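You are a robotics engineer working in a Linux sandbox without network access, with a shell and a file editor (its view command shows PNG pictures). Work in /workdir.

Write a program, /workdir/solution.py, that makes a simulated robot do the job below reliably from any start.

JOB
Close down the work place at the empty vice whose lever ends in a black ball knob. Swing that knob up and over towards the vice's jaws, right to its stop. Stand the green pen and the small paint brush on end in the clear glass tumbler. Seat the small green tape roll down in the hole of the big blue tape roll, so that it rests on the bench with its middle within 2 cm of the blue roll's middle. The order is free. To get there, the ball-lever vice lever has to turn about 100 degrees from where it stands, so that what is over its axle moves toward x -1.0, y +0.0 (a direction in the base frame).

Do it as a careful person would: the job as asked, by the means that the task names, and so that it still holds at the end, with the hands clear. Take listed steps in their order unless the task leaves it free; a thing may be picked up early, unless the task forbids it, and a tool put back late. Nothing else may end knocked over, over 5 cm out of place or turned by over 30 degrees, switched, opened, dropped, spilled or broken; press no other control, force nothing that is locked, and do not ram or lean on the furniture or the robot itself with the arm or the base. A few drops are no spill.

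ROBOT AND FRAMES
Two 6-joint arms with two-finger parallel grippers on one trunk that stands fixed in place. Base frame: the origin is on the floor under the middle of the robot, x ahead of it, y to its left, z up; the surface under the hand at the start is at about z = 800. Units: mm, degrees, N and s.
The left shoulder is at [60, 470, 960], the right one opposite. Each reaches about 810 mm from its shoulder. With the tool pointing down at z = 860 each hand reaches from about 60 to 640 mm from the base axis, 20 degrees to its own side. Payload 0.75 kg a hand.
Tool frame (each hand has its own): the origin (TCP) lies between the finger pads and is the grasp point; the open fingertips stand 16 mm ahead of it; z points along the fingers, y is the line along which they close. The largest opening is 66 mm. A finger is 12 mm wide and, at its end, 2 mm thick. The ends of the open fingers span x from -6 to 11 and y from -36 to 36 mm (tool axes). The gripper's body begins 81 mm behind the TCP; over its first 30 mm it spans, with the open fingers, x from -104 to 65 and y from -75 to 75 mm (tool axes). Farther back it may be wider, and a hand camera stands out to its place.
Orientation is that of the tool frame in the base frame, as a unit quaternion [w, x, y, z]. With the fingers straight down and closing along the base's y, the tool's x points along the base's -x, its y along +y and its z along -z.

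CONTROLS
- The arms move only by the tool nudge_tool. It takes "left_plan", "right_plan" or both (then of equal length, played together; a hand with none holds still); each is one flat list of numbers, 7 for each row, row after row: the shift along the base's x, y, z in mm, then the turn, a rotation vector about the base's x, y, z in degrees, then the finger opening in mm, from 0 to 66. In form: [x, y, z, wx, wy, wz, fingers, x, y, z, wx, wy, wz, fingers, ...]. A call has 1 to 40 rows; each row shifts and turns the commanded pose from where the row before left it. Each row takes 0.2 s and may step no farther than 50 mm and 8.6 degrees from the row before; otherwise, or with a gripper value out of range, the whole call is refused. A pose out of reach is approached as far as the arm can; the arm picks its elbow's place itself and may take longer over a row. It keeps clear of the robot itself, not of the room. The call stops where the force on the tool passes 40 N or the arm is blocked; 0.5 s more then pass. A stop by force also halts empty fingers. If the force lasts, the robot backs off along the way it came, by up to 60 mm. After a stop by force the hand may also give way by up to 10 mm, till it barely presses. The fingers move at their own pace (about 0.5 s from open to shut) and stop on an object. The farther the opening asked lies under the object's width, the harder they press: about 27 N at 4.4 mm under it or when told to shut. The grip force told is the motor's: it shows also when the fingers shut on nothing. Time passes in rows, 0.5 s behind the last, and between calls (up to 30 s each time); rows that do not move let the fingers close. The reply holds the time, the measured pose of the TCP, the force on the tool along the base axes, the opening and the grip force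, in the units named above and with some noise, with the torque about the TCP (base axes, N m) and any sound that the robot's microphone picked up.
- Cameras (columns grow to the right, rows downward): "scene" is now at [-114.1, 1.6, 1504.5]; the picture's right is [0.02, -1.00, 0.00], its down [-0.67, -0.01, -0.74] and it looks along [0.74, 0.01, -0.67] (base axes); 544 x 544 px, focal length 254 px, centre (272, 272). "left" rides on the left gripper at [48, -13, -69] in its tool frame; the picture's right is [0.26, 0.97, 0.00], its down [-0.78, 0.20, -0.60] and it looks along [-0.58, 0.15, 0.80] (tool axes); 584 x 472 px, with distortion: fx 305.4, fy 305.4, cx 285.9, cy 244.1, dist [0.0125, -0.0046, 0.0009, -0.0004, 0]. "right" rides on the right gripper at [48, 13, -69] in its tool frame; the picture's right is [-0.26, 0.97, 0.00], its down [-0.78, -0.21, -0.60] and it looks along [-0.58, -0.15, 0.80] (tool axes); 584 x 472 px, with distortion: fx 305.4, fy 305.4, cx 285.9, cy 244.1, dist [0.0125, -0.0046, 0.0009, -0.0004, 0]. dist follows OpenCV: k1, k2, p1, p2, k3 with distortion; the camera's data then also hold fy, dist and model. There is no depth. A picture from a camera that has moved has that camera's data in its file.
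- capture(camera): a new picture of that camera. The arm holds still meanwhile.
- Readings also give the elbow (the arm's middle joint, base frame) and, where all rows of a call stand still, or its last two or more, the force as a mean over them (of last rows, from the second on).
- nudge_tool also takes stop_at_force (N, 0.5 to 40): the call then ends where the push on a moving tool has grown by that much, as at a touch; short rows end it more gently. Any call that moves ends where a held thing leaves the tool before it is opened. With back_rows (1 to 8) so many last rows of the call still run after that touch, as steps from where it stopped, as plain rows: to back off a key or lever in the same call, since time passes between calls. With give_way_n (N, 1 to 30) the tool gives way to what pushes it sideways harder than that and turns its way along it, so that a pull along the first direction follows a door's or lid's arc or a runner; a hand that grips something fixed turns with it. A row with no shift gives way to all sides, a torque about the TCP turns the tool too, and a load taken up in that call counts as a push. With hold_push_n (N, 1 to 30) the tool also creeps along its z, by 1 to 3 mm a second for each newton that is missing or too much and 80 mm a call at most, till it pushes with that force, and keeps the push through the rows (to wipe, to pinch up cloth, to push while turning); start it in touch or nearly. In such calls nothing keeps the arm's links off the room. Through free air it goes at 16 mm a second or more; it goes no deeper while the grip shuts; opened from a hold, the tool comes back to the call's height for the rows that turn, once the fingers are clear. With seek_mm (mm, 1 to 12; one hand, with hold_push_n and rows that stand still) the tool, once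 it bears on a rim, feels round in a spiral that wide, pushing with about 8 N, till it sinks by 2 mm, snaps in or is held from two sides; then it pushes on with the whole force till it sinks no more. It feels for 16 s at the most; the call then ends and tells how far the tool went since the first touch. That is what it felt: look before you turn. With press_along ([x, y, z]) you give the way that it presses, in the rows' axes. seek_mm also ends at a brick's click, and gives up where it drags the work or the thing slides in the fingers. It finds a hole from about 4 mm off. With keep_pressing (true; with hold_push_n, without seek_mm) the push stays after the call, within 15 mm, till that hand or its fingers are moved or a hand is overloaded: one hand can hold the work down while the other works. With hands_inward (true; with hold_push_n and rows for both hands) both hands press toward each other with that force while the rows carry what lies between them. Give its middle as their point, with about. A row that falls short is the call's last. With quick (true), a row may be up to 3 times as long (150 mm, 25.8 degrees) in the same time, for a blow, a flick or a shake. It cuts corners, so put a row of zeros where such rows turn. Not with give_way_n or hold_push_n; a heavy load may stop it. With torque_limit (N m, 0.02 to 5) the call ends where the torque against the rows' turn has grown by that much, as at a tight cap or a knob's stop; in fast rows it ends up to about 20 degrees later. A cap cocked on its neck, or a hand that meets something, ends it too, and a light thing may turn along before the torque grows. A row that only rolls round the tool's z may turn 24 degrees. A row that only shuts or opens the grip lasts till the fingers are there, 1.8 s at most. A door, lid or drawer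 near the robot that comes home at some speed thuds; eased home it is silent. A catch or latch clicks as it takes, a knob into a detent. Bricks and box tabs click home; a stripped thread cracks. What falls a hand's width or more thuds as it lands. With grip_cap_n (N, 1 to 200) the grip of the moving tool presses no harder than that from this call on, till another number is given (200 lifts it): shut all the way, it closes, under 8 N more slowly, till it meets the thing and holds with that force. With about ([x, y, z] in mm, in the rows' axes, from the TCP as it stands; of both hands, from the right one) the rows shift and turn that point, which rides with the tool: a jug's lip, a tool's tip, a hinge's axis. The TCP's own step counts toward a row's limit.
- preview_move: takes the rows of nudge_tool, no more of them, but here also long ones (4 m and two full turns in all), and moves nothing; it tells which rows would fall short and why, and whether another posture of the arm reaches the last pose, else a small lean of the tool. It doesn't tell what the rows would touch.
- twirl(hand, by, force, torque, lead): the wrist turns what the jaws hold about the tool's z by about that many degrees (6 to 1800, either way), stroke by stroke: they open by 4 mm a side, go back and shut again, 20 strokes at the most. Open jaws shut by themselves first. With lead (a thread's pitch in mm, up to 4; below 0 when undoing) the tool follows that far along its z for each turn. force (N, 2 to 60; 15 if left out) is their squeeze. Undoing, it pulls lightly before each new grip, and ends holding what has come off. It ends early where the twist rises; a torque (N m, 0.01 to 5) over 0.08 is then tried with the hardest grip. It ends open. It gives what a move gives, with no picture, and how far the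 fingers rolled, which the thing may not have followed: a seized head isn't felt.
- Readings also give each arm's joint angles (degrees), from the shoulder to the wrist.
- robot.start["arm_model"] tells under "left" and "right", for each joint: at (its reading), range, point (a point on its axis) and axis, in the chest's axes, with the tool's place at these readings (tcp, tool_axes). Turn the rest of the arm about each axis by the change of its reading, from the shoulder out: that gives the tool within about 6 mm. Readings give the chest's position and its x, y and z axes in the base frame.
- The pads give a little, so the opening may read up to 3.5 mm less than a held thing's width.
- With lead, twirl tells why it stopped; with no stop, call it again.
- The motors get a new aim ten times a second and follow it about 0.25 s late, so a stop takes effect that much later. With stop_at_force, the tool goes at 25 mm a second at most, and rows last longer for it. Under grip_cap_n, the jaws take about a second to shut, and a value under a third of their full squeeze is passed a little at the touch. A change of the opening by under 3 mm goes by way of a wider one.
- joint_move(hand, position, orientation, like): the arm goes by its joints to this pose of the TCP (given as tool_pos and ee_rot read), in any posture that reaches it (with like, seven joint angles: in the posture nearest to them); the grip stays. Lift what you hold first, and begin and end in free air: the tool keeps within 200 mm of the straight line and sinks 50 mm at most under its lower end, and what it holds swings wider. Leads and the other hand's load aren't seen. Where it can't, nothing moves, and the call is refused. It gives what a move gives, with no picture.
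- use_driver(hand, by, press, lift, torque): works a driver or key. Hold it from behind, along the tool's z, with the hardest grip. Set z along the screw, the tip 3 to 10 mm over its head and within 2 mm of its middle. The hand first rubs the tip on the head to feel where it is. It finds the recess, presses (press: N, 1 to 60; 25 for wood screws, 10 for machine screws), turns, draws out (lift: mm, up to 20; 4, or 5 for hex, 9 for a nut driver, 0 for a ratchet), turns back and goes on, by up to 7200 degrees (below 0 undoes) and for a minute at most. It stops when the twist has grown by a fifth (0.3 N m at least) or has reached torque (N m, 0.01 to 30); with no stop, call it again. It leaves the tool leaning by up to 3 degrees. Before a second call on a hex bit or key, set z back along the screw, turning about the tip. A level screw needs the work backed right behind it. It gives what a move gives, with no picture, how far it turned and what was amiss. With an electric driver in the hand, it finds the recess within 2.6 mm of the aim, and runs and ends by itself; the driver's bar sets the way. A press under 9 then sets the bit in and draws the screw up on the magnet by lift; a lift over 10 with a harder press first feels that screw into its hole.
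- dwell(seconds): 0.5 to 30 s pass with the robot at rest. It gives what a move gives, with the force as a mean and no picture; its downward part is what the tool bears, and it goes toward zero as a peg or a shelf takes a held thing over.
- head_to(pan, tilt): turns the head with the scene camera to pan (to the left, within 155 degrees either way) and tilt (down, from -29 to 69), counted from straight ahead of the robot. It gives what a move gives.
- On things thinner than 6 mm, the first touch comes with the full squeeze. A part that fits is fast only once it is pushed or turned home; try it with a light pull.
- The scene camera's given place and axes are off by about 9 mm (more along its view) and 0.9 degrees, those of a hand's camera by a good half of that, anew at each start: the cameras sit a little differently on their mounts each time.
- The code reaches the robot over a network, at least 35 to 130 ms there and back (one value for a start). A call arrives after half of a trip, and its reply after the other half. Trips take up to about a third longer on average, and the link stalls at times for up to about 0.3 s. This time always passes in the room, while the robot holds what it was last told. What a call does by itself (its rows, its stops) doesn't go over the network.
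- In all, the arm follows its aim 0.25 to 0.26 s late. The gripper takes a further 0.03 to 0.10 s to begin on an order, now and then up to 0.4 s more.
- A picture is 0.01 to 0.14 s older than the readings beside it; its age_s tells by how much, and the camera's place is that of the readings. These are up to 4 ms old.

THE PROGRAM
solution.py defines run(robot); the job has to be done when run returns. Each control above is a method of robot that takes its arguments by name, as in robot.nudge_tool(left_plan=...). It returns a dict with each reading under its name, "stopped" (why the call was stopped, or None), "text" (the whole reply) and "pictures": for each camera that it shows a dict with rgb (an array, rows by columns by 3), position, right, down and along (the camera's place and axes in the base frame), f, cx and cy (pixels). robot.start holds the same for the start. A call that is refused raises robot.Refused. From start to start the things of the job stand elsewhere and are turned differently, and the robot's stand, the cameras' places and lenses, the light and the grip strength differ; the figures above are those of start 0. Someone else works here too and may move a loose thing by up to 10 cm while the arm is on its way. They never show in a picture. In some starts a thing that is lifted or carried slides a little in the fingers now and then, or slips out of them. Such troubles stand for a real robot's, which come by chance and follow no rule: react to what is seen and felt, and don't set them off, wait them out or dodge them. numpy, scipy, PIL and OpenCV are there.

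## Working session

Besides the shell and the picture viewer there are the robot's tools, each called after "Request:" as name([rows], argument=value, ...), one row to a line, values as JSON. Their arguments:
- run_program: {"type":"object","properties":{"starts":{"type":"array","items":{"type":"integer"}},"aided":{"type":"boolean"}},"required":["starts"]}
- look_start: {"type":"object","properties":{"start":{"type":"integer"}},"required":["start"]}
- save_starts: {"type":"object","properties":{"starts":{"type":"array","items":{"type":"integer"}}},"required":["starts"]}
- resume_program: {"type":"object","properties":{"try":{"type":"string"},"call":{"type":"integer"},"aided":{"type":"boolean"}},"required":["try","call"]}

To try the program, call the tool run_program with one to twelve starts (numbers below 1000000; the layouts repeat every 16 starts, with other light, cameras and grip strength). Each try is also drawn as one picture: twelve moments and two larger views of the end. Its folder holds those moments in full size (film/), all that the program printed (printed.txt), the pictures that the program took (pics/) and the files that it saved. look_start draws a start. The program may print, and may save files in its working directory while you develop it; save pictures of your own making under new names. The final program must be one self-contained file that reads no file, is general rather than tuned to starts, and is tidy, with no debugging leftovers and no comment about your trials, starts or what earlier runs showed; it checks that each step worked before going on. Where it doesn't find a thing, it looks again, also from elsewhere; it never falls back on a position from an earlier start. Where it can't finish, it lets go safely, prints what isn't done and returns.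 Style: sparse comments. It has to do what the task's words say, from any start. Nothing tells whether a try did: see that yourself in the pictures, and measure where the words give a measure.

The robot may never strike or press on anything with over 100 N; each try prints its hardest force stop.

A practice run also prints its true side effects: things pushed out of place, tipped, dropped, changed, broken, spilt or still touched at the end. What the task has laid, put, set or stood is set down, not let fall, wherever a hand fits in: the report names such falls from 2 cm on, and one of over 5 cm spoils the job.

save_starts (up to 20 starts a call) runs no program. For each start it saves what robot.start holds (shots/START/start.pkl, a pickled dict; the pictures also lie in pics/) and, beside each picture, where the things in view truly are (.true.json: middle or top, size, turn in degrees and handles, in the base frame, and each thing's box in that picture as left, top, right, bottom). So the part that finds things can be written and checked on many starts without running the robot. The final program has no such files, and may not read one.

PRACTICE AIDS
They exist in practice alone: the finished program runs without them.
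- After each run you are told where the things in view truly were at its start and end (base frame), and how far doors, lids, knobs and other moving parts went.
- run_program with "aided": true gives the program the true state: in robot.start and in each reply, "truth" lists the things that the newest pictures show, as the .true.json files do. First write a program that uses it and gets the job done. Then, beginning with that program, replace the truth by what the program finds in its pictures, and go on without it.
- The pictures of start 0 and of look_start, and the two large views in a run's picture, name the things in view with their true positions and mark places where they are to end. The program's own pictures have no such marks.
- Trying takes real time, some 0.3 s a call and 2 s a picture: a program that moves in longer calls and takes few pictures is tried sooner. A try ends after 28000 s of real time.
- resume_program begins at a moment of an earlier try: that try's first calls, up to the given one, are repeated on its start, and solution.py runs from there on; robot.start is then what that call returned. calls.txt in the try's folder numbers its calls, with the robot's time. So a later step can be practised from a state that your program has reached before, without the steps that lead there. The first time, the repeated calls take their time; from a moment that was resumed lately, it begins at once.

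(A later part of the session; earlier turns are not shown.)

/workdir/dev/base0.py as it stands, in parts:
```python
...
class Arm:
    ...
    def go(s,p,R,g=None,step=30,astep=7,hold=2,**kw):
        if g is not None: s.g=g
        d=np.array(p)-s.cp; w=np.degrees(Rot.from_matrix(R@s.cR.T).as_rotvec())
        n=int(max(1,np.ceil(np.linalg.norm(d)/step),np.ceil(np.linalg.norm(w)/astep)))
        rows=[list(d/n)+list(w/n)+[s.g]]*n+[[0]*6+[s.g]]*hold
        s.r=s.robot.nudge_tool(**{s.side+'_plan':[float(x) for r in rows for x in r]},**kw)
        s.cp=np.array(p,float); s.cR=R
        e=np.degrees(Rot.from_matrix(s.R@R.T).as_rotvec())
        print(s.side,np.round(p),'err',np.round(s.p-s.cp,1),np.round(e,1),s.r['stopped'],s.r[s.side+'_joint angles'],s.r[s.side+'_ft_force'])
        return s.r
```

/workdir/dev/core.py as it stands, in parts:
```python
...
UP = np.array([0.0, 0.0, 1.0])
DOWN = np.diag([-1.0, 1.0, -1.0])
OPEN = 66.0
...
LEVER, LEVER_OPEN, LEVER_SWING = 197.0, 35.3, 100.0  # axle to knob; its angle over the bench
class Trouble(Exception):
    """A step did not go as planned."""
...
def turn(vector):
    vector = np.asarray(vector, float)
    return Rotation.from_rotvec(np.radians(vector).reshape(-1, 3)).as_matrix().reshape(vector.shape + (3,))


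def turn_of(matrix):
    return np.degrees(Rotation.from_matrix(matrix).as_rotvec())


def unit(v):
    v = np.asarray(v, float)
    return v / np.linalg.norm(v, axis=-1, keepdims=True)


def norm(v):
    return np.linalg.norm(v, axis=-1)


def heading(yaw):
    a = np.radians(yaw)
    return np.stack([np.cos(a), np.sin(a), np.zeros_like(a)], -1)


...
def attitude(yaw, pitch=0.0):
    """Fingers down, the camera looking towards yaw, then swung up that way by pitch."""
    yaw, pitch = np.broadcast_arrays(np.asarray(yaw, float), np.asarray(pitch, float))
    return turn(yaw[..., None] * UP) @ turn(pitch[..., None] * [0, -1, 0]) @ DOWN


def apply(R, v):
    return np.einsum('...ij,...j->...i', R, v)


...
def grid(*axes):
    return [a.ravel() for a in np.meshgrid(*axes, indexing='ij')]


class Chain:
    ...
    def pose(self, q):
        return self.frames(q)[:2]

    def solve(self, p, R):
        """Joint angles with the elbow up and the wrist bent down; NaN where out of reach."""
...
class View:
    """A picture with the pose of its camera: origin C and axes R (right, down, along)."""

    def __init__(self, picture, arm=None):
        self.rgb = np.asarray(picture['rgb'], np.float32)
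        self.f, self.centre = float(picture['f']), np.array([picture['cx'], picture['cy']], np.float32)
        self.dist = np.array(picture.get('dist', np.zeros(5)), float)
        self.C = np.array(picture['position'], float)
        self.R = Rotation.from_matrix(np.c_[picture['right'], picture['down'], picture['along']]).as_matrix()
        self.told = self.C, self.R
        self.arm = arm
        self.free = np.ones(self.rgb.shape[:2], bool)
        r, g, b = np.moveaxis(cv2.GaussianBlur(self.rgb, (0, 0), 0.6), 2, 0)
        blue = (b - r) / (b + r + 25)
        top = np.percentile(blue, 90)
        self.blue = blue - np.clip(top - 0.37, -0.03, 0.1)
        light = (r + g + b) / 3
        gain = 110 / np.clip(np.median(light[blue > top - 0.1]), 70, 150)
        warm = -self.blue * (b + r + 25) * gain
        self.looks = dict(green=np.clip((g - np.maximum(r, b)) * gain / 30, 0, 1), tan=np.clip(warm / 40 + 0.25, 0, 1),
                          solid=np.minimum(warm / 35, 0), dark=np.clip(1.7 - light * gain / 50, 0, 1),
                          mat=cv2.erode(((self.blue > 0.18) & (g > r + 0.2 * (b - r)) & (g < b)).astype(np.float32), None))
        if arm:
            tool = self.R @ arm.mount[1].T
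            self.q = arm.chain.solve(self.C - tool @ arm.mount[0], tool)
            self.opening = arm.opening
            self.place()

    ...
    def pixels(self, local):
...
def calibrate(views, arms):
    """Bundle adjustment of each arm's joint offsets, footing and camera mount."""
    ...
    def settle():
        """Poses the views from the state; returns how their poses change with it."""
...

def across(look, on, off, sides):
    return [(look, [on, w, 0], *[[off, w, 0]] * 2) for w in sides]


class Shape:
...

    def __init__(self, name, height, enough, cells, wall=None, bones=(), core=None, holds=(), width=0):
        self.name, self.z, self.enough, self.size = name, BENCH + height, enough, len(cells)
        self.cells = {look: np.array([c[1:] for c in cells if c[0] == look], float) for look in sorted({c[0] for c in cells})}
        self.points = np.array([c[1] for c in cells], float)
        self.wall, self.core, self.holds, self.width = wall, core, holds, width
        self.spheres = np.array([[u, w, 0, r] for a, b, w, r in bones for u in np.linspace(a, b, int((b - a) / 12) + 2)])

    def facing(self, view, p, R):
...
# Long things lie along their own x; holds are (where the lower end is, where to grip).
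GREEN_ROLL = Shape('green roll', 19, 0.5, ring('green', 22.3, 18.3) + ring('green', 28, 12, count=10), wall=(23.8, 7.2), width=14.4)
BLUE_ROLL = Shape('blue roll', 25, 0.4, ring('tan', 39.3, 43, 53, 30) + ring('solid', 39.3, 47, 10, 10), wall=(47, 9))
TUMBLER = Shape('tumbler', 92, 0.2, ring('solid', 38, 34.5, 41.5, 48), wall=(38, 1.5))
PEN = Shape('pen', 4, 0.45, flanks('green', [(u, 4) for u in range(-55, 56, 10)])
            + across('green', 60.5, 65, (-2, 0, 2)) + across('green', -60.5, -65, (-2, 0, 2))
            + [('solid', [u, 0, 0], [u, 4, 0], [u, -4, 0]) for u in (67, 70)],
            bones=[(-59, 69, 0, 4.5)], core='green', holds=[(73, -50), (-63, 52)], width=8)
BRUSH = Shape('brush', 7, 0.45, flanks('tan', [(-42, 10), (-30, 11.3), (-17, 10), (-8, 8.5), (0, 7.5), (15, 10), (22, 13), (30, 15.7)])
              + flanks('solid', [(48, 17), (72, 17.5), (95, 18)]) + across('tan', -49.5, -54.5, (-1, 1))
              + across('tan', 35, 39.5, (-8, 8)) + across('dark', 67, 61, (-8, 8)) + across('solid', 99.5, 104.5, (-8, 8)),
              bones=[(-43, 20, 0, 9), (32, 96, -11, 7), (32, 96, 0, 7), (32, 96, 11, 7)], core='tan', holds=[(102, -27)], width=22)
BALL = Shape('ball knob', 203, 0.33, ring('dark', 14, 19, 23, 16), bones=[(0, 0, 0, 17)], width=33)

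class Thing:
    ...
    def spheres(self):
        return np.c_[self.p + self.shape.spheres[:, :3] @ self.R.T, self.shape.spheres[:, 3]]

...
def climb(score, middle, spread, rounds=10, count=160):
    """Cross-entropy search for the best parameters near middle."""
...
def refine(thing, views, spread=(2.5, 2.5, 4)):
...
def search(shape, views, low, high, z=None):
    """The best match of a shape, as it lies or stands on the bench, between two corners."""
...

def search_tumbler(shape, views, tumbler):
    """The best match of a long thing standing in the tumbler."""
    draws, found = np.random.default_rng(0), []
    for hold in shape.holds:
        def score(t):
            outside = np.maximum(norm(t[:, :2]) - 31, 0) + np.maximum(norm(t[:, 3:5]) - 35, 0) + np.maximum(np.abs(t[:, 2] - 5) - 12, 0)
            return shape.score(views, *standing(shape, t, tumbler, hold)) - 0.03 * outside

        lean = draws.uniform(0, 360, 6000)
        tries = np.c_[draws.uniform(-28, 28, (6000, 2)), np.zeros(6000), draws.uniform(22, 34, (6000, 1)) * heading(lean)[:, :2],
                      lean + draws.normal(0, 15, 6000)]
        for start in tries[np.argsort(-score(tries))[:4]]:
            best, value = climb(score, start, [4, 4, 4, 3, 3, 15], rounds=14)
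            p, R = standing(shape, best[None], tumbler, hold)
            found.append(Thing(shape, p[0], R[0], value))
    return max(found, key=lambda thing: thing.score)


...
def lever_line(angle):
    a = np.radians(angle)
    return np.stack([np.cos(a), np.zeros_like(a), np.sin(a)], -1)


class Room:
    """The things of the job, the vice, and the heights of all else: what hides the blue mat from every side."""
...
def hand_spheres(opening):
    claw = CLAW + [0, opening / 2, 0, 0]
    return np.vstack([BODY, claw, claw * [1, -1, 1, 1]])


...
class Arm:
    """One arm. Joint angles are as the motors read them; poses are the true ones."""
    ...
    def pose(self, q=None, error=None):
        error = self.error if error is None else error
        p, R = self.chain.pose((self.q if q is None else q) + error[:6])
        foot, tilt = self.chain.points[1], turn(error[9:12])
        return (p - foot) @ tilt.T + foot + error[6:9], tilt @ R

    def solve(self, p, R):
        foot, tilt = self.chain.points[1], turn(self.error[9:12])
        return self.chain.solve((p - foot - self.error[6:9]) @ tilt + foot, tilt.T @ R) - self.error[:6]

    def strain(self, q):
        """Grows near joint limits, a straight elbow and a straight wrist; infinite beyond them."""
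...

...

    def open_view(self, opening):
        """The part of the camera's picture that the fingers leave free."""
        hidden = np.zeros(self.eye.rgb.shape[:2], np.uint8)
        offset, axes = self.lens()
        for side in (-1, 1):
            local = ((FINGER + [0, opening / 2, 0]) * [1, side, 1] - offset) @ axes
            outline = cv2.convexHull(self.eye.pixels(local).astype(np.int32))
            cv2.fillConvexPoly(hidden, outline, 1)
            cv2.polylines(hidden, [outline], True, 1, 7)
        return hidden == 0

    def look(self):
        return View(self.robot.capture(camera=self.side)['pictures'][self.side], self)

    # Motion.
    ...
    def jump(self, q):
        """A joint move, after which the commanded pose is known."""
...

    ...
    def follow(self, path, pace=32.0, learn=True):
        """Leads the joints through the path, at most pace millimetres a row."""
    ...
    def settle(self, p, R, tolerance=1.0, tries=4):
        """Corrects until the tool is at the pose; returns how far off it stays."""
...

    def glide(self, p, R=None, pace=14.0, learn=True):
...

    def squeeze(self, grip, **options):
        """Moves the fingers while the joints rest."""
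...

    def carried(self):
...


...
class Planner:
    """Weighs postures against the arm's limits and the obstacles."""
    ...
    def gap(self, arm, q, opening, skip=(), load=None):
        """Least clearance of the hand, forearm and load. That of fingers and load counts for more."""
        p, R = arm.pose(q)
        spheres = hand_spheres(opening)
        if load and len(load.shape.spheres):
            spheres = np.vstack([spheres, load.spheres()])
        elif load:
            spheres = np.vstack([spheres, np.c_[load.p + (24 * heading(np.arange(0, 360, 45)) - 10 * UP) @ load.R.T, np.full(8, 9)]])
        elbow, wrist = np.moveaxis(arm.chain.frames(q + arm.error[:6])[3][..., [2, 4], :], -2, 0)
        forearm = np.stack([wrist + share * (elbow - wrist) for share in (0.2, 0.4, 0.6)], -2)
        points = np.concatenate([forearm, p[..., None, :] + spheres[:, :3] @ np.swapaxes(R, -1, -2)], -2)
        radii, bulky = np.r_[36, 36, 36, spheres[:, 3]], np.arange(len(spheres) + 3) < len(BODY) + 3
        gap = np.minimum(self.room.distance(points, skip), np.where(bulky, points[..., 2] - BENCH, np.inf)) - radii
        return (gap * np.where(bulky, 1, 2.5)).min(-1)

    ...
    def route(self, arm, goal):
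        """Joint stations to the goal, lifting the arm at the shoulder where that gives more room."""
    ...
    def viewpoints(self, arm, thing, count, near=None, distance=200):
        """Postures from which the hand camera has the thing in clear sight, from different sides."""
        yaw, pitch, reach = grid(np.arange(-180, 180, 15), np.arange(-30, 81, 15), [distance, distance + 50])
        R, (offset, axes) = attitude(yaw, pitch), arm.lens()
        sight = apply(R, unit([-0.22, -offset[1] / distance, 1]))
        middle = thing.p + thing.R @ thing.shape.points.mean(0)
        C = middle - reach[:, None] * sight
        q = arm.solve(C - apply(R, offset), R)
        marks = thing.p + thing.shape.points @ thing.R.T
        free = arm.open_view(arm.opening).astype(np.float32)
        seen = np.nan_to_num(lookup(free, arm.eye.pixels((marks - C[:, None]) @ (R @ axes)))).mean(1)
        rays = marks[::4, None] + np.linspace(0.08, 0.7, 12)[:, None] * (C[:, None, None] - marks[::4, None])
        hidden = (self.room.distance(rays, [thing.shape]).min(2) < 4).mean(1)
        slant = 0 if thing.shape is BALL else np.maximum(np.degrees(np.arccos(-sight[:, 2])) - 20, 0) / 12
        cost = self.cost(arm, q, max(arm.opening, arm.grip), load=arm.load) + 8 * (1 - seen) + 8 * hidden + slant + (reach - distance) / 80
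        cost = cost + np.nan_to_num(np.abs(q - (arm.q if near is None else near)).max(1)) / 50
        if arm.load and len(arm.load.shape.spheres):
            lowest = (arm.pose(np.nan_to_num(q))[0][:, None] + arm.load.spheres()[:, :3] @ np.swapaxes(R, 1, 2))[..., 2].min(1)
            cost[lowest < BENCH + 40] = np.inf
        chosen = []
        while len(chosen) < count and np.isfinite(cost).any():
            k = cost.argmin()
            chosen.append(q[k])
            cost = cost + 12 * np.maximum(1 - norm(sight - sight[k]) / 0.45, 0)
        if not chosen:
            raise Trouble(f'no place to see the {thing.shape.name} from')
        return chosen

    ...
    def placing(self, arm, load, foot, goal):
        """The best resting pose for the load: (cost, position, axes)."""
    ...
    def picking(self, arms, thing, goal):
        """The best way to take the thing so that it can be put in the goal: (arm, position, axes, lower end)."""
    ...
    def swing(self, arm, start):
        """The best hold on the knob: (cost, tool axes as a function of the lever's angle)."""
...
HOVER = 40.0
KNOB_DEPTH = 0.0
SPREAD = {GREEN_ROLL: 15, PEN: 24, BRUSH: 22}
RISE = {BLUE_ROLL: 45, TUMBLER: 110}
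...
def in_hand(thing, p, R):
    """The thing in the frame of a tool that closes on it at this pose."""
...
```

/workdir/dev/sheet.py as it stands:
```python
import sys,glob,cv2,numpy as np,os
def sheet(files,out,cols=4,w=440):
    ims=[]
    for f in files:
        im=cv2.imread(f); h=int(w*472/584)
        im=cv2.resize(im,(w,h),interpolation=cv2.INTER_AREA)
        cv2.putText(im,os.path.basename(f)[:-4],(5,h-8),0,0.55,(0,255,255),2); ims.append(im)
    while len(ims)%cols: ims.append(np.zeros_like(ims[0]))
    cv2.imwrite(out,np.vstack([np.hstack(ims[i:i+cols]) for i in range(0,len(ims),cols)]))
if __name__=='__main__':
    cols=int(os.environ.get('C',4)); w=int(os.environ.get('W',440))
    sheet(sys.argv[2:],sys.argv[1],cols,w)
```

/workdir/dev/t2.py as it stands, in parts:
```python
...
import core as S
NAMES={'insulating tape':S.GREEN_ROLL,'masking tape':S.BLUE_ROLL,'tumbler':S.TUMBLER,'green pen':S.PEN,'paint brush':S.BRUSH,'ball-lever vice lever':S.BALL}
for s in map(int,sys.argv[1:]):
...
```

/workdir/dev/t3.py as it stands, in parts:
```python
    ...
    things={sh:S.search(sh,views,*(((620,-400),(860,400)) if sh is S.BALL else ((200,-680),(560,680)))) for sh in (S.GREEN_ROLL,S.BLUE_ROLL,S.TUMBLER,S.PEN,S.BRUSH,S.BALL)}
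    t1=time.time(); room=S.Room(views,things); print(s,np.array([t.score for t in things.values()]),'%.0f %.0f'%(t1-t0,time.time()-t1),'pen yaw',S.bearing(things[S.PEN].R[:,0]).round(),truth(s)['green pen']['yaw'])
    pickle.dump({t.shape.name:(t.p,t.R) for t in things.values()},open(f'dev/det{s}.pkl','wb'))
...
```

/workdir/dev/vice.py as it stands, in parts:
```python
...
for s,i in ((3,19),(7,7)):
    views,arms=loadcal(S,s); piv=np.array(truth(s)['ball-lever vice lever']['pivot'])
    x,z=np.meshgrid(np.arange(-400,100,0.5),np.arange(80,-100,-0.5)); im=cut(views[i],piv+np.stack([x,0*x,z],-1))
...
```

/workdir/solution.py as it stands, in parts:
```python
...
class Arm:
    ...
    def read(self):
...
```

```bash
cd /workdir; python3 - <<'E'
s=open('dev/p2.py').read()
s=s.replace("    def __init__(self, picture, arm=None):\n","    def __init__(self, picture, arm=None, distance=300):\n")
s=s.replace("        if arm:\n            tool =","        if distance < 250:\n            self.looks = {look: cv2.GaussianBlur(image, (0, 0), 300 / distance - 0.6) for look, image in self.looks.items()}\n        if arm:\n            tool =")
open('dev/p2.py','w').write(s)

s=open('dev/p2b.py').read()
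s=s.replace("def across(","def bone(first, last, aside, radius):\n    return [[u, aside, 0, radius] for u in np.linspace(first, last, int((last - first) / 12) + 2)]\n\n\ndef across(")
s=s.replace("wall=None, bones=(), core=None","wall=None, spheres=(), core=None")
s=s.replace("        self.spheres = np.array([[u, w, 0, r] for a, b, w, r in bones for u in np.linspace(a, b, int((b - a) / 12) + 2)])\n","        self.spheres = np.array(spheres, float)\n")
s=s.replace("count=10), wall=(23.8, 7.2), width=14.4)","count=10), wall=(23.8, 7.2),\n                   spheres=[[*22 * heading(a)[:2], -9.5, 10.5] for a in range(0, 360, 20)], width=14.4)")
s=s.replace("bones=[(-59, 69, 0, 4.5)]","spheres=bone(-59, 69, 0, 4.5)")
s=s.replace("bones=[(-43, 20, 0, 9), (32, 96, -11, 7), (32, 96, 0, 7), (32, 96, 11, 7)], core","spheres=bone(-43, 20, 0, 10) + bone(26, 96, -11, 7) + bone(32, 96, 0, 7) + bone(26, 96, 11, 7),\n              core")
s=s.replace("bones=[(0, 0, 0, 17)]","spheres=[[0, 0, 0, 17]]")
open('dev/p2b.py','w').write(s)

s=open('dev/p3.py').read()
s=s.replace('''    def open_view(self, opening):
        """The part of the camera's picture that the fingers leave free."""
''','''    def open_view(self, opening, load=None):
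        """The part of the camera's picture that the fingers and their load leave free."""
''')
s=s.replace('''        return hidden == 0

    def look(self):
        return View(self.robot.capture(camera=self.side)['pictures'][self.side], self)
''','''        for *centre, radius in load.spheres() if load else ():
            local = (centre + (radius + 4) * np.vstack([heading(np.arange(0, 360, 30)), UP, -UP]) - offset) @ axes
            if local[:, 2].min() > 15:
                cv2.fillConvexPoly(hidden, cv2.convexHull(self.eye.pixels(local).astype(np.int32)), 1)
        return hidden == 0

    def look(self, distance=300, past=None):
        """A picture of what lies at about that distance, beyond the load if one is given."""
        view = View(self.robot.capture(camera=self.side)['pictures'][self.side], self, distance)
        view.free = self.open_view(self.opening, past)
        return view
''')
open('dev/p3.py','w').write(s)

s=open('dev/p4.py').read()
old=s[s.index("        spheres = hand_spheres(opening)\n"):s.index("        elbow, wrist = np.moveaxis")]
s=s.replace(old,"        spheres = np.vstack([hand_spheres(opening), load.spheres()]) if load else hand_spheres(opening)\n")
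s=s.replace('''        yaw, pitch, reach = grid(np.arange(-180, 180, 15), np.arange(-30, 81, 15), [distance, distance + 50])
''','''        yaw, pitch, reach, aside = grid(np.arange(-180, 180, 15), np.arange(-30, 81, 15), [distance, distance + 50],
                                        [-0.45, 0.45] if arm.load else [0])
''')
s=s.replace("unit([-0.22, -offset[1] / distance, 1]))","unit(np.stack(np.broadcast_arrays(-0.22, aside - offset[1] / distance, 1), 1)))")
s=s.replace("free = arm.open_view(arm.opening)","free = arm.open_view(arm.opening, arm.load)")
s=s.replace("        if arm.load and len(arm.load.shape.spheres):\n","        if arm.load:\n")
open('dev/p4.py','w').write(s)
E
cat > dev/p5.py <<'E'


# ---------------------------------------------------------------- the job

# Left hand poses over the bench, mirrored for the right one: x, y, z, yaw, pitch.
SURVEY = [(270, 470, 1070, 0, 0), (270, 340, 1060, 0, -10), (270, 210, 1060, -10, 0), (270, 80, 1060, -25, 5),
          (330, -10, 1080, -50, 30), (400, 110, 1060, -20, 5), (380, 180, 1070, -110, 0), (410, 250, 1060, 0, 0),
          (360, 250, 1060, 70, 0), (410, 380, 1070, 10, -5), (400, 500, 1070, -10, 0), (330, 400, 1080, -50, 25)]
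LOOSE = (GREEN_ROLL, BLUE_ROLL, TUMBLER, BRUSH, PEN)


class Job:
    def __init__(self, robot):
        self.robot = robot
        self.arms = [Arm(robot, 'left'), Arm(robot, 'right')]
        self.things, self.plan, self.taken_at = {}, None, None

    # Getting about and looking.

    def home(self, arm):
        return arm.chain.solve(np.array([260.0, 480 * arm.sign, 1150]), DOWN)

    def travel(self, arm, q):
        for other in self.arms:
            if other is not arm and np.abs(other.q - self.home(other)).max() > 5:
                other.follow(self.plan.route(other, self.home(other)) if self.plan else self.home(other))
        arm.follow(self.plan.route(arm, q) if self.plan else q)

    def overview(self):
        return View(self.robot.capture(camera='scene')['pictures']['scene'])

    def sweep(self, arms):
        views = []
        for arm in arms:
            for x, y, z, yaw, pitch in SURVEY:
                q = arm.chain.solve(np.array([x, y * arm.sign, z], float), attitude(yaw * arm.sign, pitch))
                if not self.plan or self.plan.gap(arm, q, OPEN, load=arm.load) > 15:
                    self.travel(arm, q)
                    views.append(arm.look(past=arm.load))
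        return views

    def spot(self, shape, views):
        """Looks for a thing all over the bench. A weak match serves as a place to look at from close by."""
        thing = search(shape, views, *(((620, -420), (860, 420)) if shape is BALL else ((200, -700), (580, 700))))
        if thing.score > 0.6 * shape.enough:
            self.things[shape] = thing

    def survey(self):
        for arm in self.arms:
            arm.jump(self.home(arm))
        self.robot.head_to(pan=0, tilt=45)
        self.scene = self.overview()
        views = [self.scene] + self.sweep(self.arms)
        calibrate(views, self.arms)
        for shape in (*LOOSE, BALL):
            self.spot(shape, views)
        self.plan = Planner(Room(views, self.things))

    def known(self, shape):
        if shape not in self.things:
            self.spot(shape, self.sweep([arm for arm in self.arms if arm.load] or self.arms))
        if shape not in self.things:
            raise Trouble(f'the {shape.name} is not to be seen')
        return self.things[shape]

    def photograph(self, arm, thing, count=3, distance=200, near=None):
        views, todo = [], self.plan.viewpoints(arm, thing, count, near, distance)
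        while todo:
            self.travel(arm, todo.pop(int(np.abs(todo - arm.q).max(1).argmin())))
            views.append(arm.look(distance, arm.load))
        return views

    def inspect(self, arm, shape, near=None):
        """Measures a thing from close by, and looks around for it if it is not where it was."""
        for _ in range(3):
            last = self.known(shape)
            views = self.photograph(arm, last, near=near)
            thing = search(shape, views, last.p[:2] - 20, last.p[:2] + 20, last.p[2])
            if thing.sure and shape.score(views[-1:], thing.p[None], thing.R)[0] > 0.6 * shape.enough:
                self.things[shape] = thing
                return thing
            views = self.photograph(arm, last, 3, 290)
            self.things[shape] = search(shape, views, last.p[:2] - 170, last.p[:2] + 170, last.p[2])
            if self.things[shape].score < 0.6 * shape.enough:
                del self.things[shape]
        raise Trouble(f'the {shape.name} is not where it seemed to be')

    def confirm(self, arm, thing, distance):
        """The thing as one picture from here shows it, at its known height."""
        seen = refine(thing, [arm.look(distance, arm.load)], (2, 2, 1e-3))
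        if seen.score < 0.6 * thing.shape.enough or norm(seen.p - thing.p) > 8:
            raise Trouble(f'the {thing.shape.name} has moved')
        return seen

    # Taking and putting.

    def check_load(self, arm):
        """Makes sure that the load is in the fingers, and measures how it sits there."""
        load = arm.load
        if not 0.45 * load.shape.width < arm.opening < 1.3 * load.shape.width + 2:
            raise Trouble(f'the {load.shape.name} is not in the hand')
        view, (p, R), pad = arm.look(100), arm.pose(), 11 * UP

        def seat(t):
            spin = turn(t[:, 3:] * [0, 1, 0])
            return apply(spin, load.p - pad) + pad + t[:, :3], spin @ load.R

        def score(t):
            where, axes = seat(t)
            return load.shape.score([view], p + where @ R.T, R @ axes) - 0.004 * (np.square(t / [4, 0.5, 1.5, 5])).sum(1)

        best, value = climb(score, np.zeros(4), [4, 1, 2, 6])
        where, axes = seat(best[None])
        return Thing(load.shape, where[0], axes[0], value)

    def pick(self, shape, goal):
        arm, p, R, _ = self.plan.picking(self.arms, self.known(shape), self.known(goal))
        thing = self.inspect(arm, shape, arm.solve(p, R))
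        arm, p, R, foot = self.plan.picking([arm], thing, self.known(goal))
        arm.grip = shape.width + SPREAD[shape]
        self.travel(arm, arm.solve(p + HOVER * UP, R))
        arm.settle(p + HOVER * UP, R, 2)
        seen = self.confirm(arm, thing, 135)
        swivel = turn(turn_of(seen.R @ thing.R.T) * (seen.R[:, 0] @ thing.R[:, 0] > 0))
        p, R, thing = seen.p + swivel @ (p - thing.p), swivel @ R, Thing(shape, seen.p, swivel @ thing.R)
        arm.glide(p + 7 * UP, R)
        arm.settle(p + 7 * UP, R)
        arm.glide(p, R)
        if arm.settle(p, R, 0.8, 2) > 5:
            raise Trouble(f'the fingers did not get down to the {shape.name}')
        self.taken_at = arm.pose()
        arm.squeeze(0)
        arm.load = in_hand(thing, *self.taken_at)
        del self.things[shape]
        arm.glide(p + 2 * HOVER * UP if np.isfinite(arm.strain(arm.solve(p + 2 * HOVER * UP, R))) else p + HOVER * UP, R)
        self.check_load(arm)
        return arm, foot

    def let_go(self, arm, wider):
        self.things[arm.load.shape] = arm.carried()
        arm.grip, arm.load = arm.load.shape.width + wider, None
        arm.squeeze(arm.grip)

    def place(self, arm, foot, goal):
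        target = self.inspect(arm, goal)
        cost, p, R = self.plan.placing(arm, arm.load, foot, target)
        if not np.isfinite(cost):
            raise Trouble(f'no way to reach the {goal.name}')
        self.travel(arm, arm.solve(p + RISE[goal] * UP, R))
        arm.settle(p + RISE[goal] * UP, R, 2)
        self.check_load(arm)
        if goal is BLUE_ROLL:
            p = p + self.confirm(arm, target, 135).p - target.p
        arm.glide(p + 20 * UP, R)
        arm.settle(p + 20 * UP, R)
        if goal is TUMBLER:
            self.confirm(arm, target, 100)
        arm.glide(p, R, 8)
        arm.settle(p, R, 1.5, 1)
        self.let_go(arm, 5 if goal is BLUE_ROLL else 14)
        arm.glide(arm.pose()[0] + (RISE[goal] * UP if goal is BLUE_ROLL else -55 * R[:, 2]))

    def seat_roll(self):
        arm, foot = self.pick(GREEN_ROLL, BLUE_ROLL)
        self.place(arm, foot, BLUE_ROLL)
        arm.grip = OPEN
        views = self.photograph(arm, self.things[BLUE_ROLL])
        blue, green = [refine(self.things[shape], views, (4, 4, 4)) for shape in (BLUE_ROLL, GREEN_ROLL)]
        self.things.update({BLUE_ROLL: blue, GREEN_ROLL: green})
        if not (green.sure and norm((green.p - blue.p)[:2]) < 12 and green.p[2] < blue.p[2] - 2):
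            raise Trouble('the green roll is not seated in the blue one')

    def stand(self, shape):
        arm, foot = self.pick(shape, TUMBLER)
        self.place(arm, foot, TUMBLER)
        arm.grip = OPEN
        views = self.photograph(arm, self.things[TUMBLER], 3, 230)
        tumbler = self.things[TUMBLER] = refine(self.things[TUMBLER], views)
        self.things[shape] = search_tumbler(shape, views, tumbler)
        if self.things[shape].score < 0.6 * shape.enough:
            raise Trouble(f'the {shape.name} does not stand in the tumbler')

    # The lever.

    def lever_angle(self, knob):
        x, _, z = knob - self.plan.room.axle
        return np.degrees(np.arctan2(z, x))

    def swing_lever(self):
        room = self.plan.room
        self.known(BALL)
        arm = min(self.arms, key=lambda arm: self.plan.swing(arm, LEVER_OPEN)[0])
        knob = self.inspect(arm, BALL)
        room.axle = knob.p - LEVER * lever_line(LEVER_OPEN)
        start, stop = self.lever_angle(knob.p), LEVER_OPEN + LEVER_SWING
        cost, axes = self.plan.swing(arm, start)
        if not np.isfinite(cost):
            raise Trouble('no way to reach the knob')

        def hold(angle):
            return room.axle + LEVER * lever_line(angle) - KNOB_DEPTH * axes(angle)[:, 2], axes(angle)

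        p, R = hold(start)
        arm.grip = OPEN
        self.travel(arm, arm.solve(p - 50 * R[:, 2], R))
        arm.settle(p - 50 * R[:, 2], R, 2)
        arm.look(130)
        arm.glide(p, R)
        arm.settle(p, R, 1.5)
        arm.squeeze(0)
        for first, last in zip(np.linspace(start, stop - 4, 5), np.linspace(start, stop - 4, 5)[1:]):
            arm.follow([arm.solve(*hold(angle)) for angle in np.linspace(first, last, 6)[1:]], 12, False)
        for angle in stop + np.arange(-2, 7, 2):
            arm.follow(arm.solve(*hold(angle)), 6, False)
        self.things[BALL] = Thing(BALL, arm.pose()[0])
        arm.squeeze(0)
        arm.squeeze(OPEN)
        p, R = arm.pose()
        arm.glide(p - 60 * R[:, 2])
        knob = self.inspect(arm, BALL)
        if self.lever_angle(knob.p) < stop - 4:
            raise Trouble('the lever is not at its stop')

    def run(self):
        self.survey()
        for step in (self.seat_roll, lambda: self.stand(BRUSH), lambda: self.stand(PEN), self.swing_lever):
            try:
                step()
            except Trouble as trouble:
                print(trouble)
                break
        for arm in self.arms:
            self.travel(arm, self.home(arm))


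def run(robot):
    Job(robot).run()
E
cat > dev/debug.py <<'E'


# ================= development logging (not part of the final program)
import functools, pickle, time, traceback
_log = open('dbg.txt', 'w'); _state = dict(calls=0, truth={}, job=None)
np.set_printoptions(precision=1, suppress=True, linewidth=220)
def _say(*a): print('%3d' % _state['calls'], *a, file=_log, flush=True)
def _fmt(v):
    if isinstance(v, Thing): return '<%s %s ax%s s%.2f>' % (v.shape.name, v.p, (v.R[:, 0] * 100).round().astype(int), v.score)
    if isinstance(v, Shape): return v.name
    if isinstance(v, Arm): return v.side
    if isinstance(v, (tuple, list)): return '(' + ' '.join(_fmt(x) for x in v) + ')' if len(v) < 7 else '[%d]' % len(v)
    if isinstance(v, np.ndarray): return str(v) if v.size <= 6 else '#'
    if isinstance(v, float): return '%.2f' % v
    return str(v) if isinstance(v, (int, str, bool, type(None))) else '.'
def _wrap(owner, name, args=True):
    f = getattr(owner, name) if owner else globals()[name]
    @functools.wraps(f)
    def g(*a, **k):
        try: r = f(*a, **k)
        except Exception as e:
            _say(name, 'RAISED', repr(e)[:200]); raise
        _say(name, _fmt(a[1:] if owner else a) if args else '', '->', _fmt(r)); return r
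    setattr(owner, name, g) if owner else globals().__setitem__(name, g)
for _n in ('inspect', 'confirm', 'check_load', 'lever_angle'): _wrap(Job, _n, False)
for _n in ('pick', 'place', 'seat_roll', 'stand', 'swing_lever', 'let_go'): _wrap(Job, _n)
for _n in ('search', 'search_tumbler', 'in_hand'): _wrap(None, _n, False)
_wrap(Planner, 'picking', False)
_follow = Arm.follow
def _f(self, path, *a, **k):
    try: _follow(self, path, *a, **k)
    finally:
        goal = np.atleast_2d(path)[-1]; r = self.reply
        if _state['job'].plan and np.isfinite(goal).all():
            _say('  move', self.side[0], self.pose()[0].round(), 'err', self.pose()[0] - self.pose(goal)[0], 'dq', ((self.q - goal) * 10).round().astype(int), 'F', np.round(r[self.side + '_ft_force']).astype(int), 'o', self.opening, 't', r['clock'])
Arm.follow = _f
_squeeze = Arm.squeeze
def _s(self, *a, **k):
    p = self.pose()[0]; _squeeze(self, *a, **k)
    _say('  squeeze', a, 'o', self.opening, 'gf', self.reply[self.side + '_gripper_force'], 'shift', self.pose()[0] - p)
Arm.squeeze = _s
class _Robot:
    def __init__(self, robot): self.robot, self.start = robot, robot.start
    def __getattr__(self, name):
        f = getattr(self.robot, name)
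        def g(**k):
            _state['calls'] += 1; r = f(**k)
            if r.get('stopped'): _say('STOPPED', r['stopped'])
            if 'ound' in r.get('text', '') and name != 'capture': _say('TEXT', [l for l in r['text'].split('\n') if 'ound' in l])
            for t in r.get('truth') or []:
                if t['name'] in ('green pen', 'paint brush', 'tumbler', 'insulating tape', 'masking tape', 'ball-lever vice lever'):
                    now = (t['centre'], t.get('tilt'), t.get('yaw'), t.get('foot_top_z'), t.get('now'))
                    if _state['truth'].get(t['name']) != now: _say('  TRUE', t['name'], *now)
                    _state['truth'][t['name']] = now
            return r
        return g
_views = []
_look = Arm.look
def _l(self, *a, **k):
    v = _look(self, *a, **k)
    _views.append(dict(call=_state['calls'], side=self.side, q=v.q, opening=v.opening, args=a[:1], load=self.load and (self.load.shape.name, self.load.p, self.load.R)))
    return v
Arm.look = _l
def run(robot):
    job = _state['job'] = Job(_Robot(robot)); t = time.time()
    try: job.run()
    except Exception: traceback.print_exc(limit=-3); traceback.print_exc(file=_log)
    pickle.dump(dict(views=_views, errors=[a.error for a in job.arms], start={k: v for k, v in robot.start.items()}), open('dbg.pkl', 'wb'))
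    _say('errors', *[a.error for a in job.arms], 'real %.0f s' % (time.time() - t))
E
cat > dev/build.sh <<'E'
#!/bin/bash
cd /workdir; cat dev/p1.py dev/p2.py dev/p2b.py dev/p3.py dev/p4.py dev/p5.py > dev/core.py
if [ "$1" = final ]; then cp dev/core.py solution.py; else cat dev/core.py dev/debug.py > solution.py; fi
python3 -m py_compile solution.py && (python3 -m pyflakes dev/core.py 2>/dev/null; wc -l dev/core.py)
E
chmod +x dev/build.sh; dev/build.sh
```

```text
1171 dev/core.py
```

Request:
run_program(starts=[3], aided=true)

```text
start 3: the program ran to its end; ended at 147 s after 81 calls; force stops 0; side effects: tape is still touched; picture: runs/007_start3/film.png
truly, at the start (base frame, mm): ball-lever vice lever middle [620.0, 113.0, 924.0], turned to 100.0 degrees (shut 0.0, open 100.0); green pen middle [419.0, -120.0, 804.0], turned 29.0 degrees; tumbler middle [294.0, -99.0, 846.0], turned 12.0 degrees; paint brush middle [271.0, -269.0, 806.0], turned 73.0 degrees; insulating tape middle [254.0, 438.0, 809.0], turned -168.0 degrees; ball-lever vice jaw middle [433.0, 113.0, 879.0], slid to -12.0 (shut -14.0, open 2.0); masking tape middle [261.0, 236.0, 812.0], turned 180.0 degrees; insulation slip middle [394.0, 165.0, 800.0], turned 170.0 degrees; wound stator middle [478.0, 408.0, 898.0], turned -179.0 degrees; wound stator middle [522.0, 409.0, 935.0], turned 91.0 degrees; wound stator middle [434.0, 409.0, 861.0], turned 179.0 degrees; wound stator middle [566.0, 408.0, 972.0], turned -90.0 degrees; wound stator middle [390.0, 408.0, 824.0], turned -89.0 degrees; wound stator middle [522.0, 409.0, 861.0], turned 178.0 degrees; wound stator middle [566.0, 407.0, 898.0], turned 90.0 degrees; wound stator middle [478.0, 407.0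, 824.0], turned 179.0 degrees
truly, at the end (base frame, mm): ball-lever vice lever middle [620.0, 113.0, 924.0], turned to 100.0 degrees (shut 0.0, open 100.0); green pen middle [419.0, -120.0, 804.0], turned 29.0 degrees; tumbler middle [294.0, -99.0, 846.0], turned 12.0 degrees; paint brush middle [271.0, -269.0, 806.0], turned 73.0 degrees; insulating tape middle [255.0, 460.0, 1132.0], turned -79.0 degrees; slotted stator middle [391.0, -610.0, 908.0], turned -117.0 degrees; wound stator middle [471.0, 500.0, 898.0], turned -88.0 degrees; wound stator middle [514.0, 500.0, 935.0], turned 179.0 degrees; wound stator middle [427.0, 499.0, 861.0], turned -91.0 degrees; wound stator middle [478.0, 408.0, 898.0], turned -179.0 degrees; wound stator middle [434.0, 409.0, 861.0], turned 179.0 degrees; wound stator middle [522.0, 409.0, 935.0], turned 91.0 degrees; wound stator middle [558.0, 500.0, 972.0], turned -92.0 degrees; wound stator middle [383.0, 500.0, 824.0], turned -90.0 degrees; wound stator middle [390.0, 408.0, 824.0], turned -89.0 degrees; wound stator middle [566.0, 408.0, 972.0], turned -90.0 degrees
truly, parts that move: ball-lever vice lever turns from 0 (shut) to 100 (open) degrees: 100 at the start, 100 to 100 on the way, 100 at the end; ball-lever vice jaw slides from -14 (shut) to 2 (open) mm: -12 at the start, -12 to -12 on the way, -12 at the end
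the blue roll has moved
```

```bash
cd /workdir; cat runs/007_start3/dbg.txt | cut -c1-170; wc -l dev/p*.py | tr '\n' ' '; C=5 W=390 python3 dev/sheet.py dev/a.png $(ls runs/007_start3/pics/*.png | tail -10)
```

```text
  1   TRUE ball-lever vice lever [620.0, 113.0, 924.0] None None None 100.0
  1   TRUE green pen [419.0, -120.0, 804.0] 0 29.0 [800.0, 808.0] None
  1   TRUE tumbler [294.0, -99.0, 846.0] 0 12.0 [800.0, 892.0] None
  1   TRUE paint brush [271.0, -269.0, 806.0] 0 73.0 [800.0, 812.0] None
  1   TRUE insulating tape [254.0, 438.0, 809.0] 0 -168.0 [800.0, 819.0] None
  7   TRUE masking tape [261.0, 236.0, 812.0] 0 180.0 [800.0, 825.0] None
 53 search  -> <green roll [247.2 442.6 816.7] ax[100   0   0] s0.86>
 53 search  -> <blue roll [257.2 240.6 823.9] ax[100   0   0] s0.82>
 53 search  -> <tumbler [296.3 -94.2 890. ] ax[100   0   0] s0.54>
 53 search  -> <brush [ 267.7 -290.6  804.3] ax[28 96  0] s0.82>
 53 search  -> <pen [ 417.  -116.1  800.4] ax[87 49  0] s0.87>
 53 search  -> <ball knob [735.3 125.5 996.9] ax[100   0   0] s0.46>
 53 in_hand  -> <green roll [ -0.  -23.8   6.5] ax[-64  77   0] s1.00>
 53 in_hand  -> <green roll [ 0.  23.8  6.5] ax[ 87 -50   0] s1.00>
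 53 in_hand  -> <green roll [ -0.  -23.8   6.5] ax[-87  50   0] s1.00>
 53 in_hand  -> <green roll [ 0.  23.8  6.5] ax[ 64 -77   0] s1.00>
 53 in_hand  -> <green roll [ -0.  -23.8   6.5] ax[64 77  0] s1.00>
 53 picking  -> (left [265.5 457.9 823.2] # 0.00)
 54   move r [ 267. -476. 1150.] err [-0.7  0.4 -1. ] dq [ 1 -3  4  0 -2  4] F [-1  0 -9] o 66.1 t 102.1
 55   move l [248. 382. 925.] err [ 0.4 -2.5  1.7] dq [ 4 -1 -4  0  2  4] F [ 1 -1  7] o 66.1 t 106.2
 57   move l [247. 444. 937.] err [ 0.4 -0.9 -0.7] dq [ 2  2  0  1 -2 -1] F [12 -4  2] o 66.1 t 108.7
 59   move l [213. 443. 932.] err [-1.   0.3 -1.4] dq [-3  1  2  3  0 -2] F [11  0  5] o 66.1 t 112.3
 60 search  -> <green roll [245.6 441.5 818.9] ax[100   0   0] s0.91>
 60 inspect  -> <green roll [245.6 441.5 818.9] ax[100   0   0] s0.91>
 60 in_hand  -> <green roll [  0.  -23.8   6.5] ax[  0 100   0] s1.00>
 60 in_hand  -> <green roll [ 0.  23.8  6.5] ax[   0 -100    0] s1.00>
 60 in_hand  -> <green roll [  0.  -23.8   6.5] ax[-34  94   0] s1.00>
 60 in_hand  -> <green roll [-0.  23.8  6.5] ax[ 34 -94   0] s1.00>
 60 in_hand  -> <green roll [  0.  -23.8   6.5] ax[-64  77   0] s1.00>
 60 picking  -> (left [269.4 441.5 825.4] # 0.00)
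 61   move l [272. 441. 866.] err [2.3 0.1 0.6] dq [-2  2 -3  1 -1 -2] F [-10   2   0] o 29.0 t 116.8
 62   move l [268. 442. 866.] err [-1.5  0.9  0.2] dq [-1 -1  1 -1  4  1] F [11  0 -5] o 29.0 t 118.2
 63 confirm  -> <green roll [245.  441.1 818.9] ax[100   0   0] s0.89>
 64   move l [270. 440. 834.] err [ 1.1 -1.3  1.2] dq [ 2 -2 -1  1  0  2] F [2 1 8] o 29.0 t 120.1
 65   move l [268. 442. 832.] err [-0.7  0.7 -0. ] dq [ 2 -1  1 -6  1  6] F [-2  2  5] o 29.0 t 121.6
 66   move l [270. 441. 826.] err [0.9 0.3 0.3] dq [ 2  1 -2 -5  2  0] F [-1  0  9] o 29.0 t 123.0
 67   move l [269. 441. 826.] err [0.7 0.1 0.3] dq [ 0  0 -1 -1  1  6] F [12 -3 -5] o 29.0 t 124.4
 68   TRUE insulating tape [255.0, 439.0, 810.0] 0 -169.0 [800.0, 819.0] None
 68   squeeze (0,) o 12.6 gf 32.8 shift [ 0.1 -0.1 -0. ]
 68 in_hand  -> <green roll [  0.2 -23.8   6.7] ax[ -1 100   0] s1.00>
 69   TRUE insulating tape [253.0, 438.0, 890.0] 0 -170.0 [880.0, 899.0] None
 69   move l [268. 440. 905.] err [-0.7 -0.8 -0.1] dq [ 2  0  0  0  2 -2] F [  2  -2 -12] o 12.6 t 128.6
 70 check_load  -> <green roll [  1.3 -23.7   6.8] ax[ -1 100   0] s0.77>
 70 pick (green roll blue roll) -> (left 0.00)
 71   TRUE insulating tape [179.0, 336.0, 944.0] 15 160.0 [925.0, 962.0] None
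 71   move l [194. 330. 961.] err [ 0.7  0.5 -0.9] dq [-2  2  1 -1 -2 -2] F [ 3 -1 -9] o 12.6 t 131.2
 73   TRUE insulating tape [274.0, 364.0, 946.0] 15 115.0 [928.0, 965.0] None
 73   move l [275. 348. 962.] err [ 0.9 -0.2  0.4] dq [-1  1 -2  1  0  1] F [-11   4  -4] o 12.6 t 134.1
 75   TRUE insulating tape [152.0, 251.0, 896.0] 30 -156.0 [869.0, 922.0] None
 75   move l [169. 268. 912.] err [-1.   0.4 -0.3] dq [ 2 -2  2  0 -1  3] F [10 -8  0] o 12.6 t 138.3
 76   TRUE insulating tape [152.0, 251.0, 895.0] 30 -156.0 [869.0, 922.0] None
 76 search  -> <blue roll [255.2 241.9 826.2] ax[100   0   0] s0.80>
 76 inspect  -> <blue roll [255.2 241.9 826.2] ax[100   0   0] s0.80>
 77   TRUE insulating tape [256.0, 236.0, 856.0] 0 -124.0 [846.0, 865.0] None
 77   move l [270. 256. 873.] err [ 0.2 -0.5  0.7] dq [-1 -2  1  2 -2 -4] F [-10   9  -1] o 12.6 t 141.3
 78 check_load  -> <green roll [  1.3 -23.7   6.8] ax[ -1 100   0] s0.77>
 79   TRUE insulating tape [256.0, 236.0, 856.0] 0 -124.0 [846.0, 866.0] None
 79 confirm RAISED Trouble('the blue roll has moved')
 79 place RAISED Trouble('the blue roll has moved')
 79 seat_roll RAISED Trouble('the blue roll has moved')
 80   TRUE insulating tape [255.0, 460.0, 1131.0] 4 -79.0 [1119.0, 1144.0] None
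 80   move l [ 254.  489. 1148.] err [ 0.1 -0.1  0.3] dq [ 3  2 -2 -3  2 -2] F [ 2 -2 -9] o 12.6 t 145.6
 81   TRUE insulating tape [255.0, 460.0, 1132.0] 3 -79.0 [1120.0, 1144.0] None
 81   move r [ 268. -477. 1152.] err [ 0.2 -0.4  0.6] dq [-1  1 -2  0  1 -2] F [ -7   3 -11] o 66.1 t 147.1
 81 errors [-0.2  0.5  0.2 -2.4  2.  -0.4  0.3  0.7 -0.1 -0.  -0.1  0.  -7.1  0.2 -5.2 -0.1  0.5 -0.4] [ 0.4  0.5 -0.6  1.  -1.6  5.  -0.9 -0.6  0.8  0.   0.1  0.  -5.2  
  113 dev/p1.py   209 dev/p2.py   238 dev/p2b.py   186 dev/p3.py   188 dev/p4.py   237 dev/p5.py  1171 total 
```

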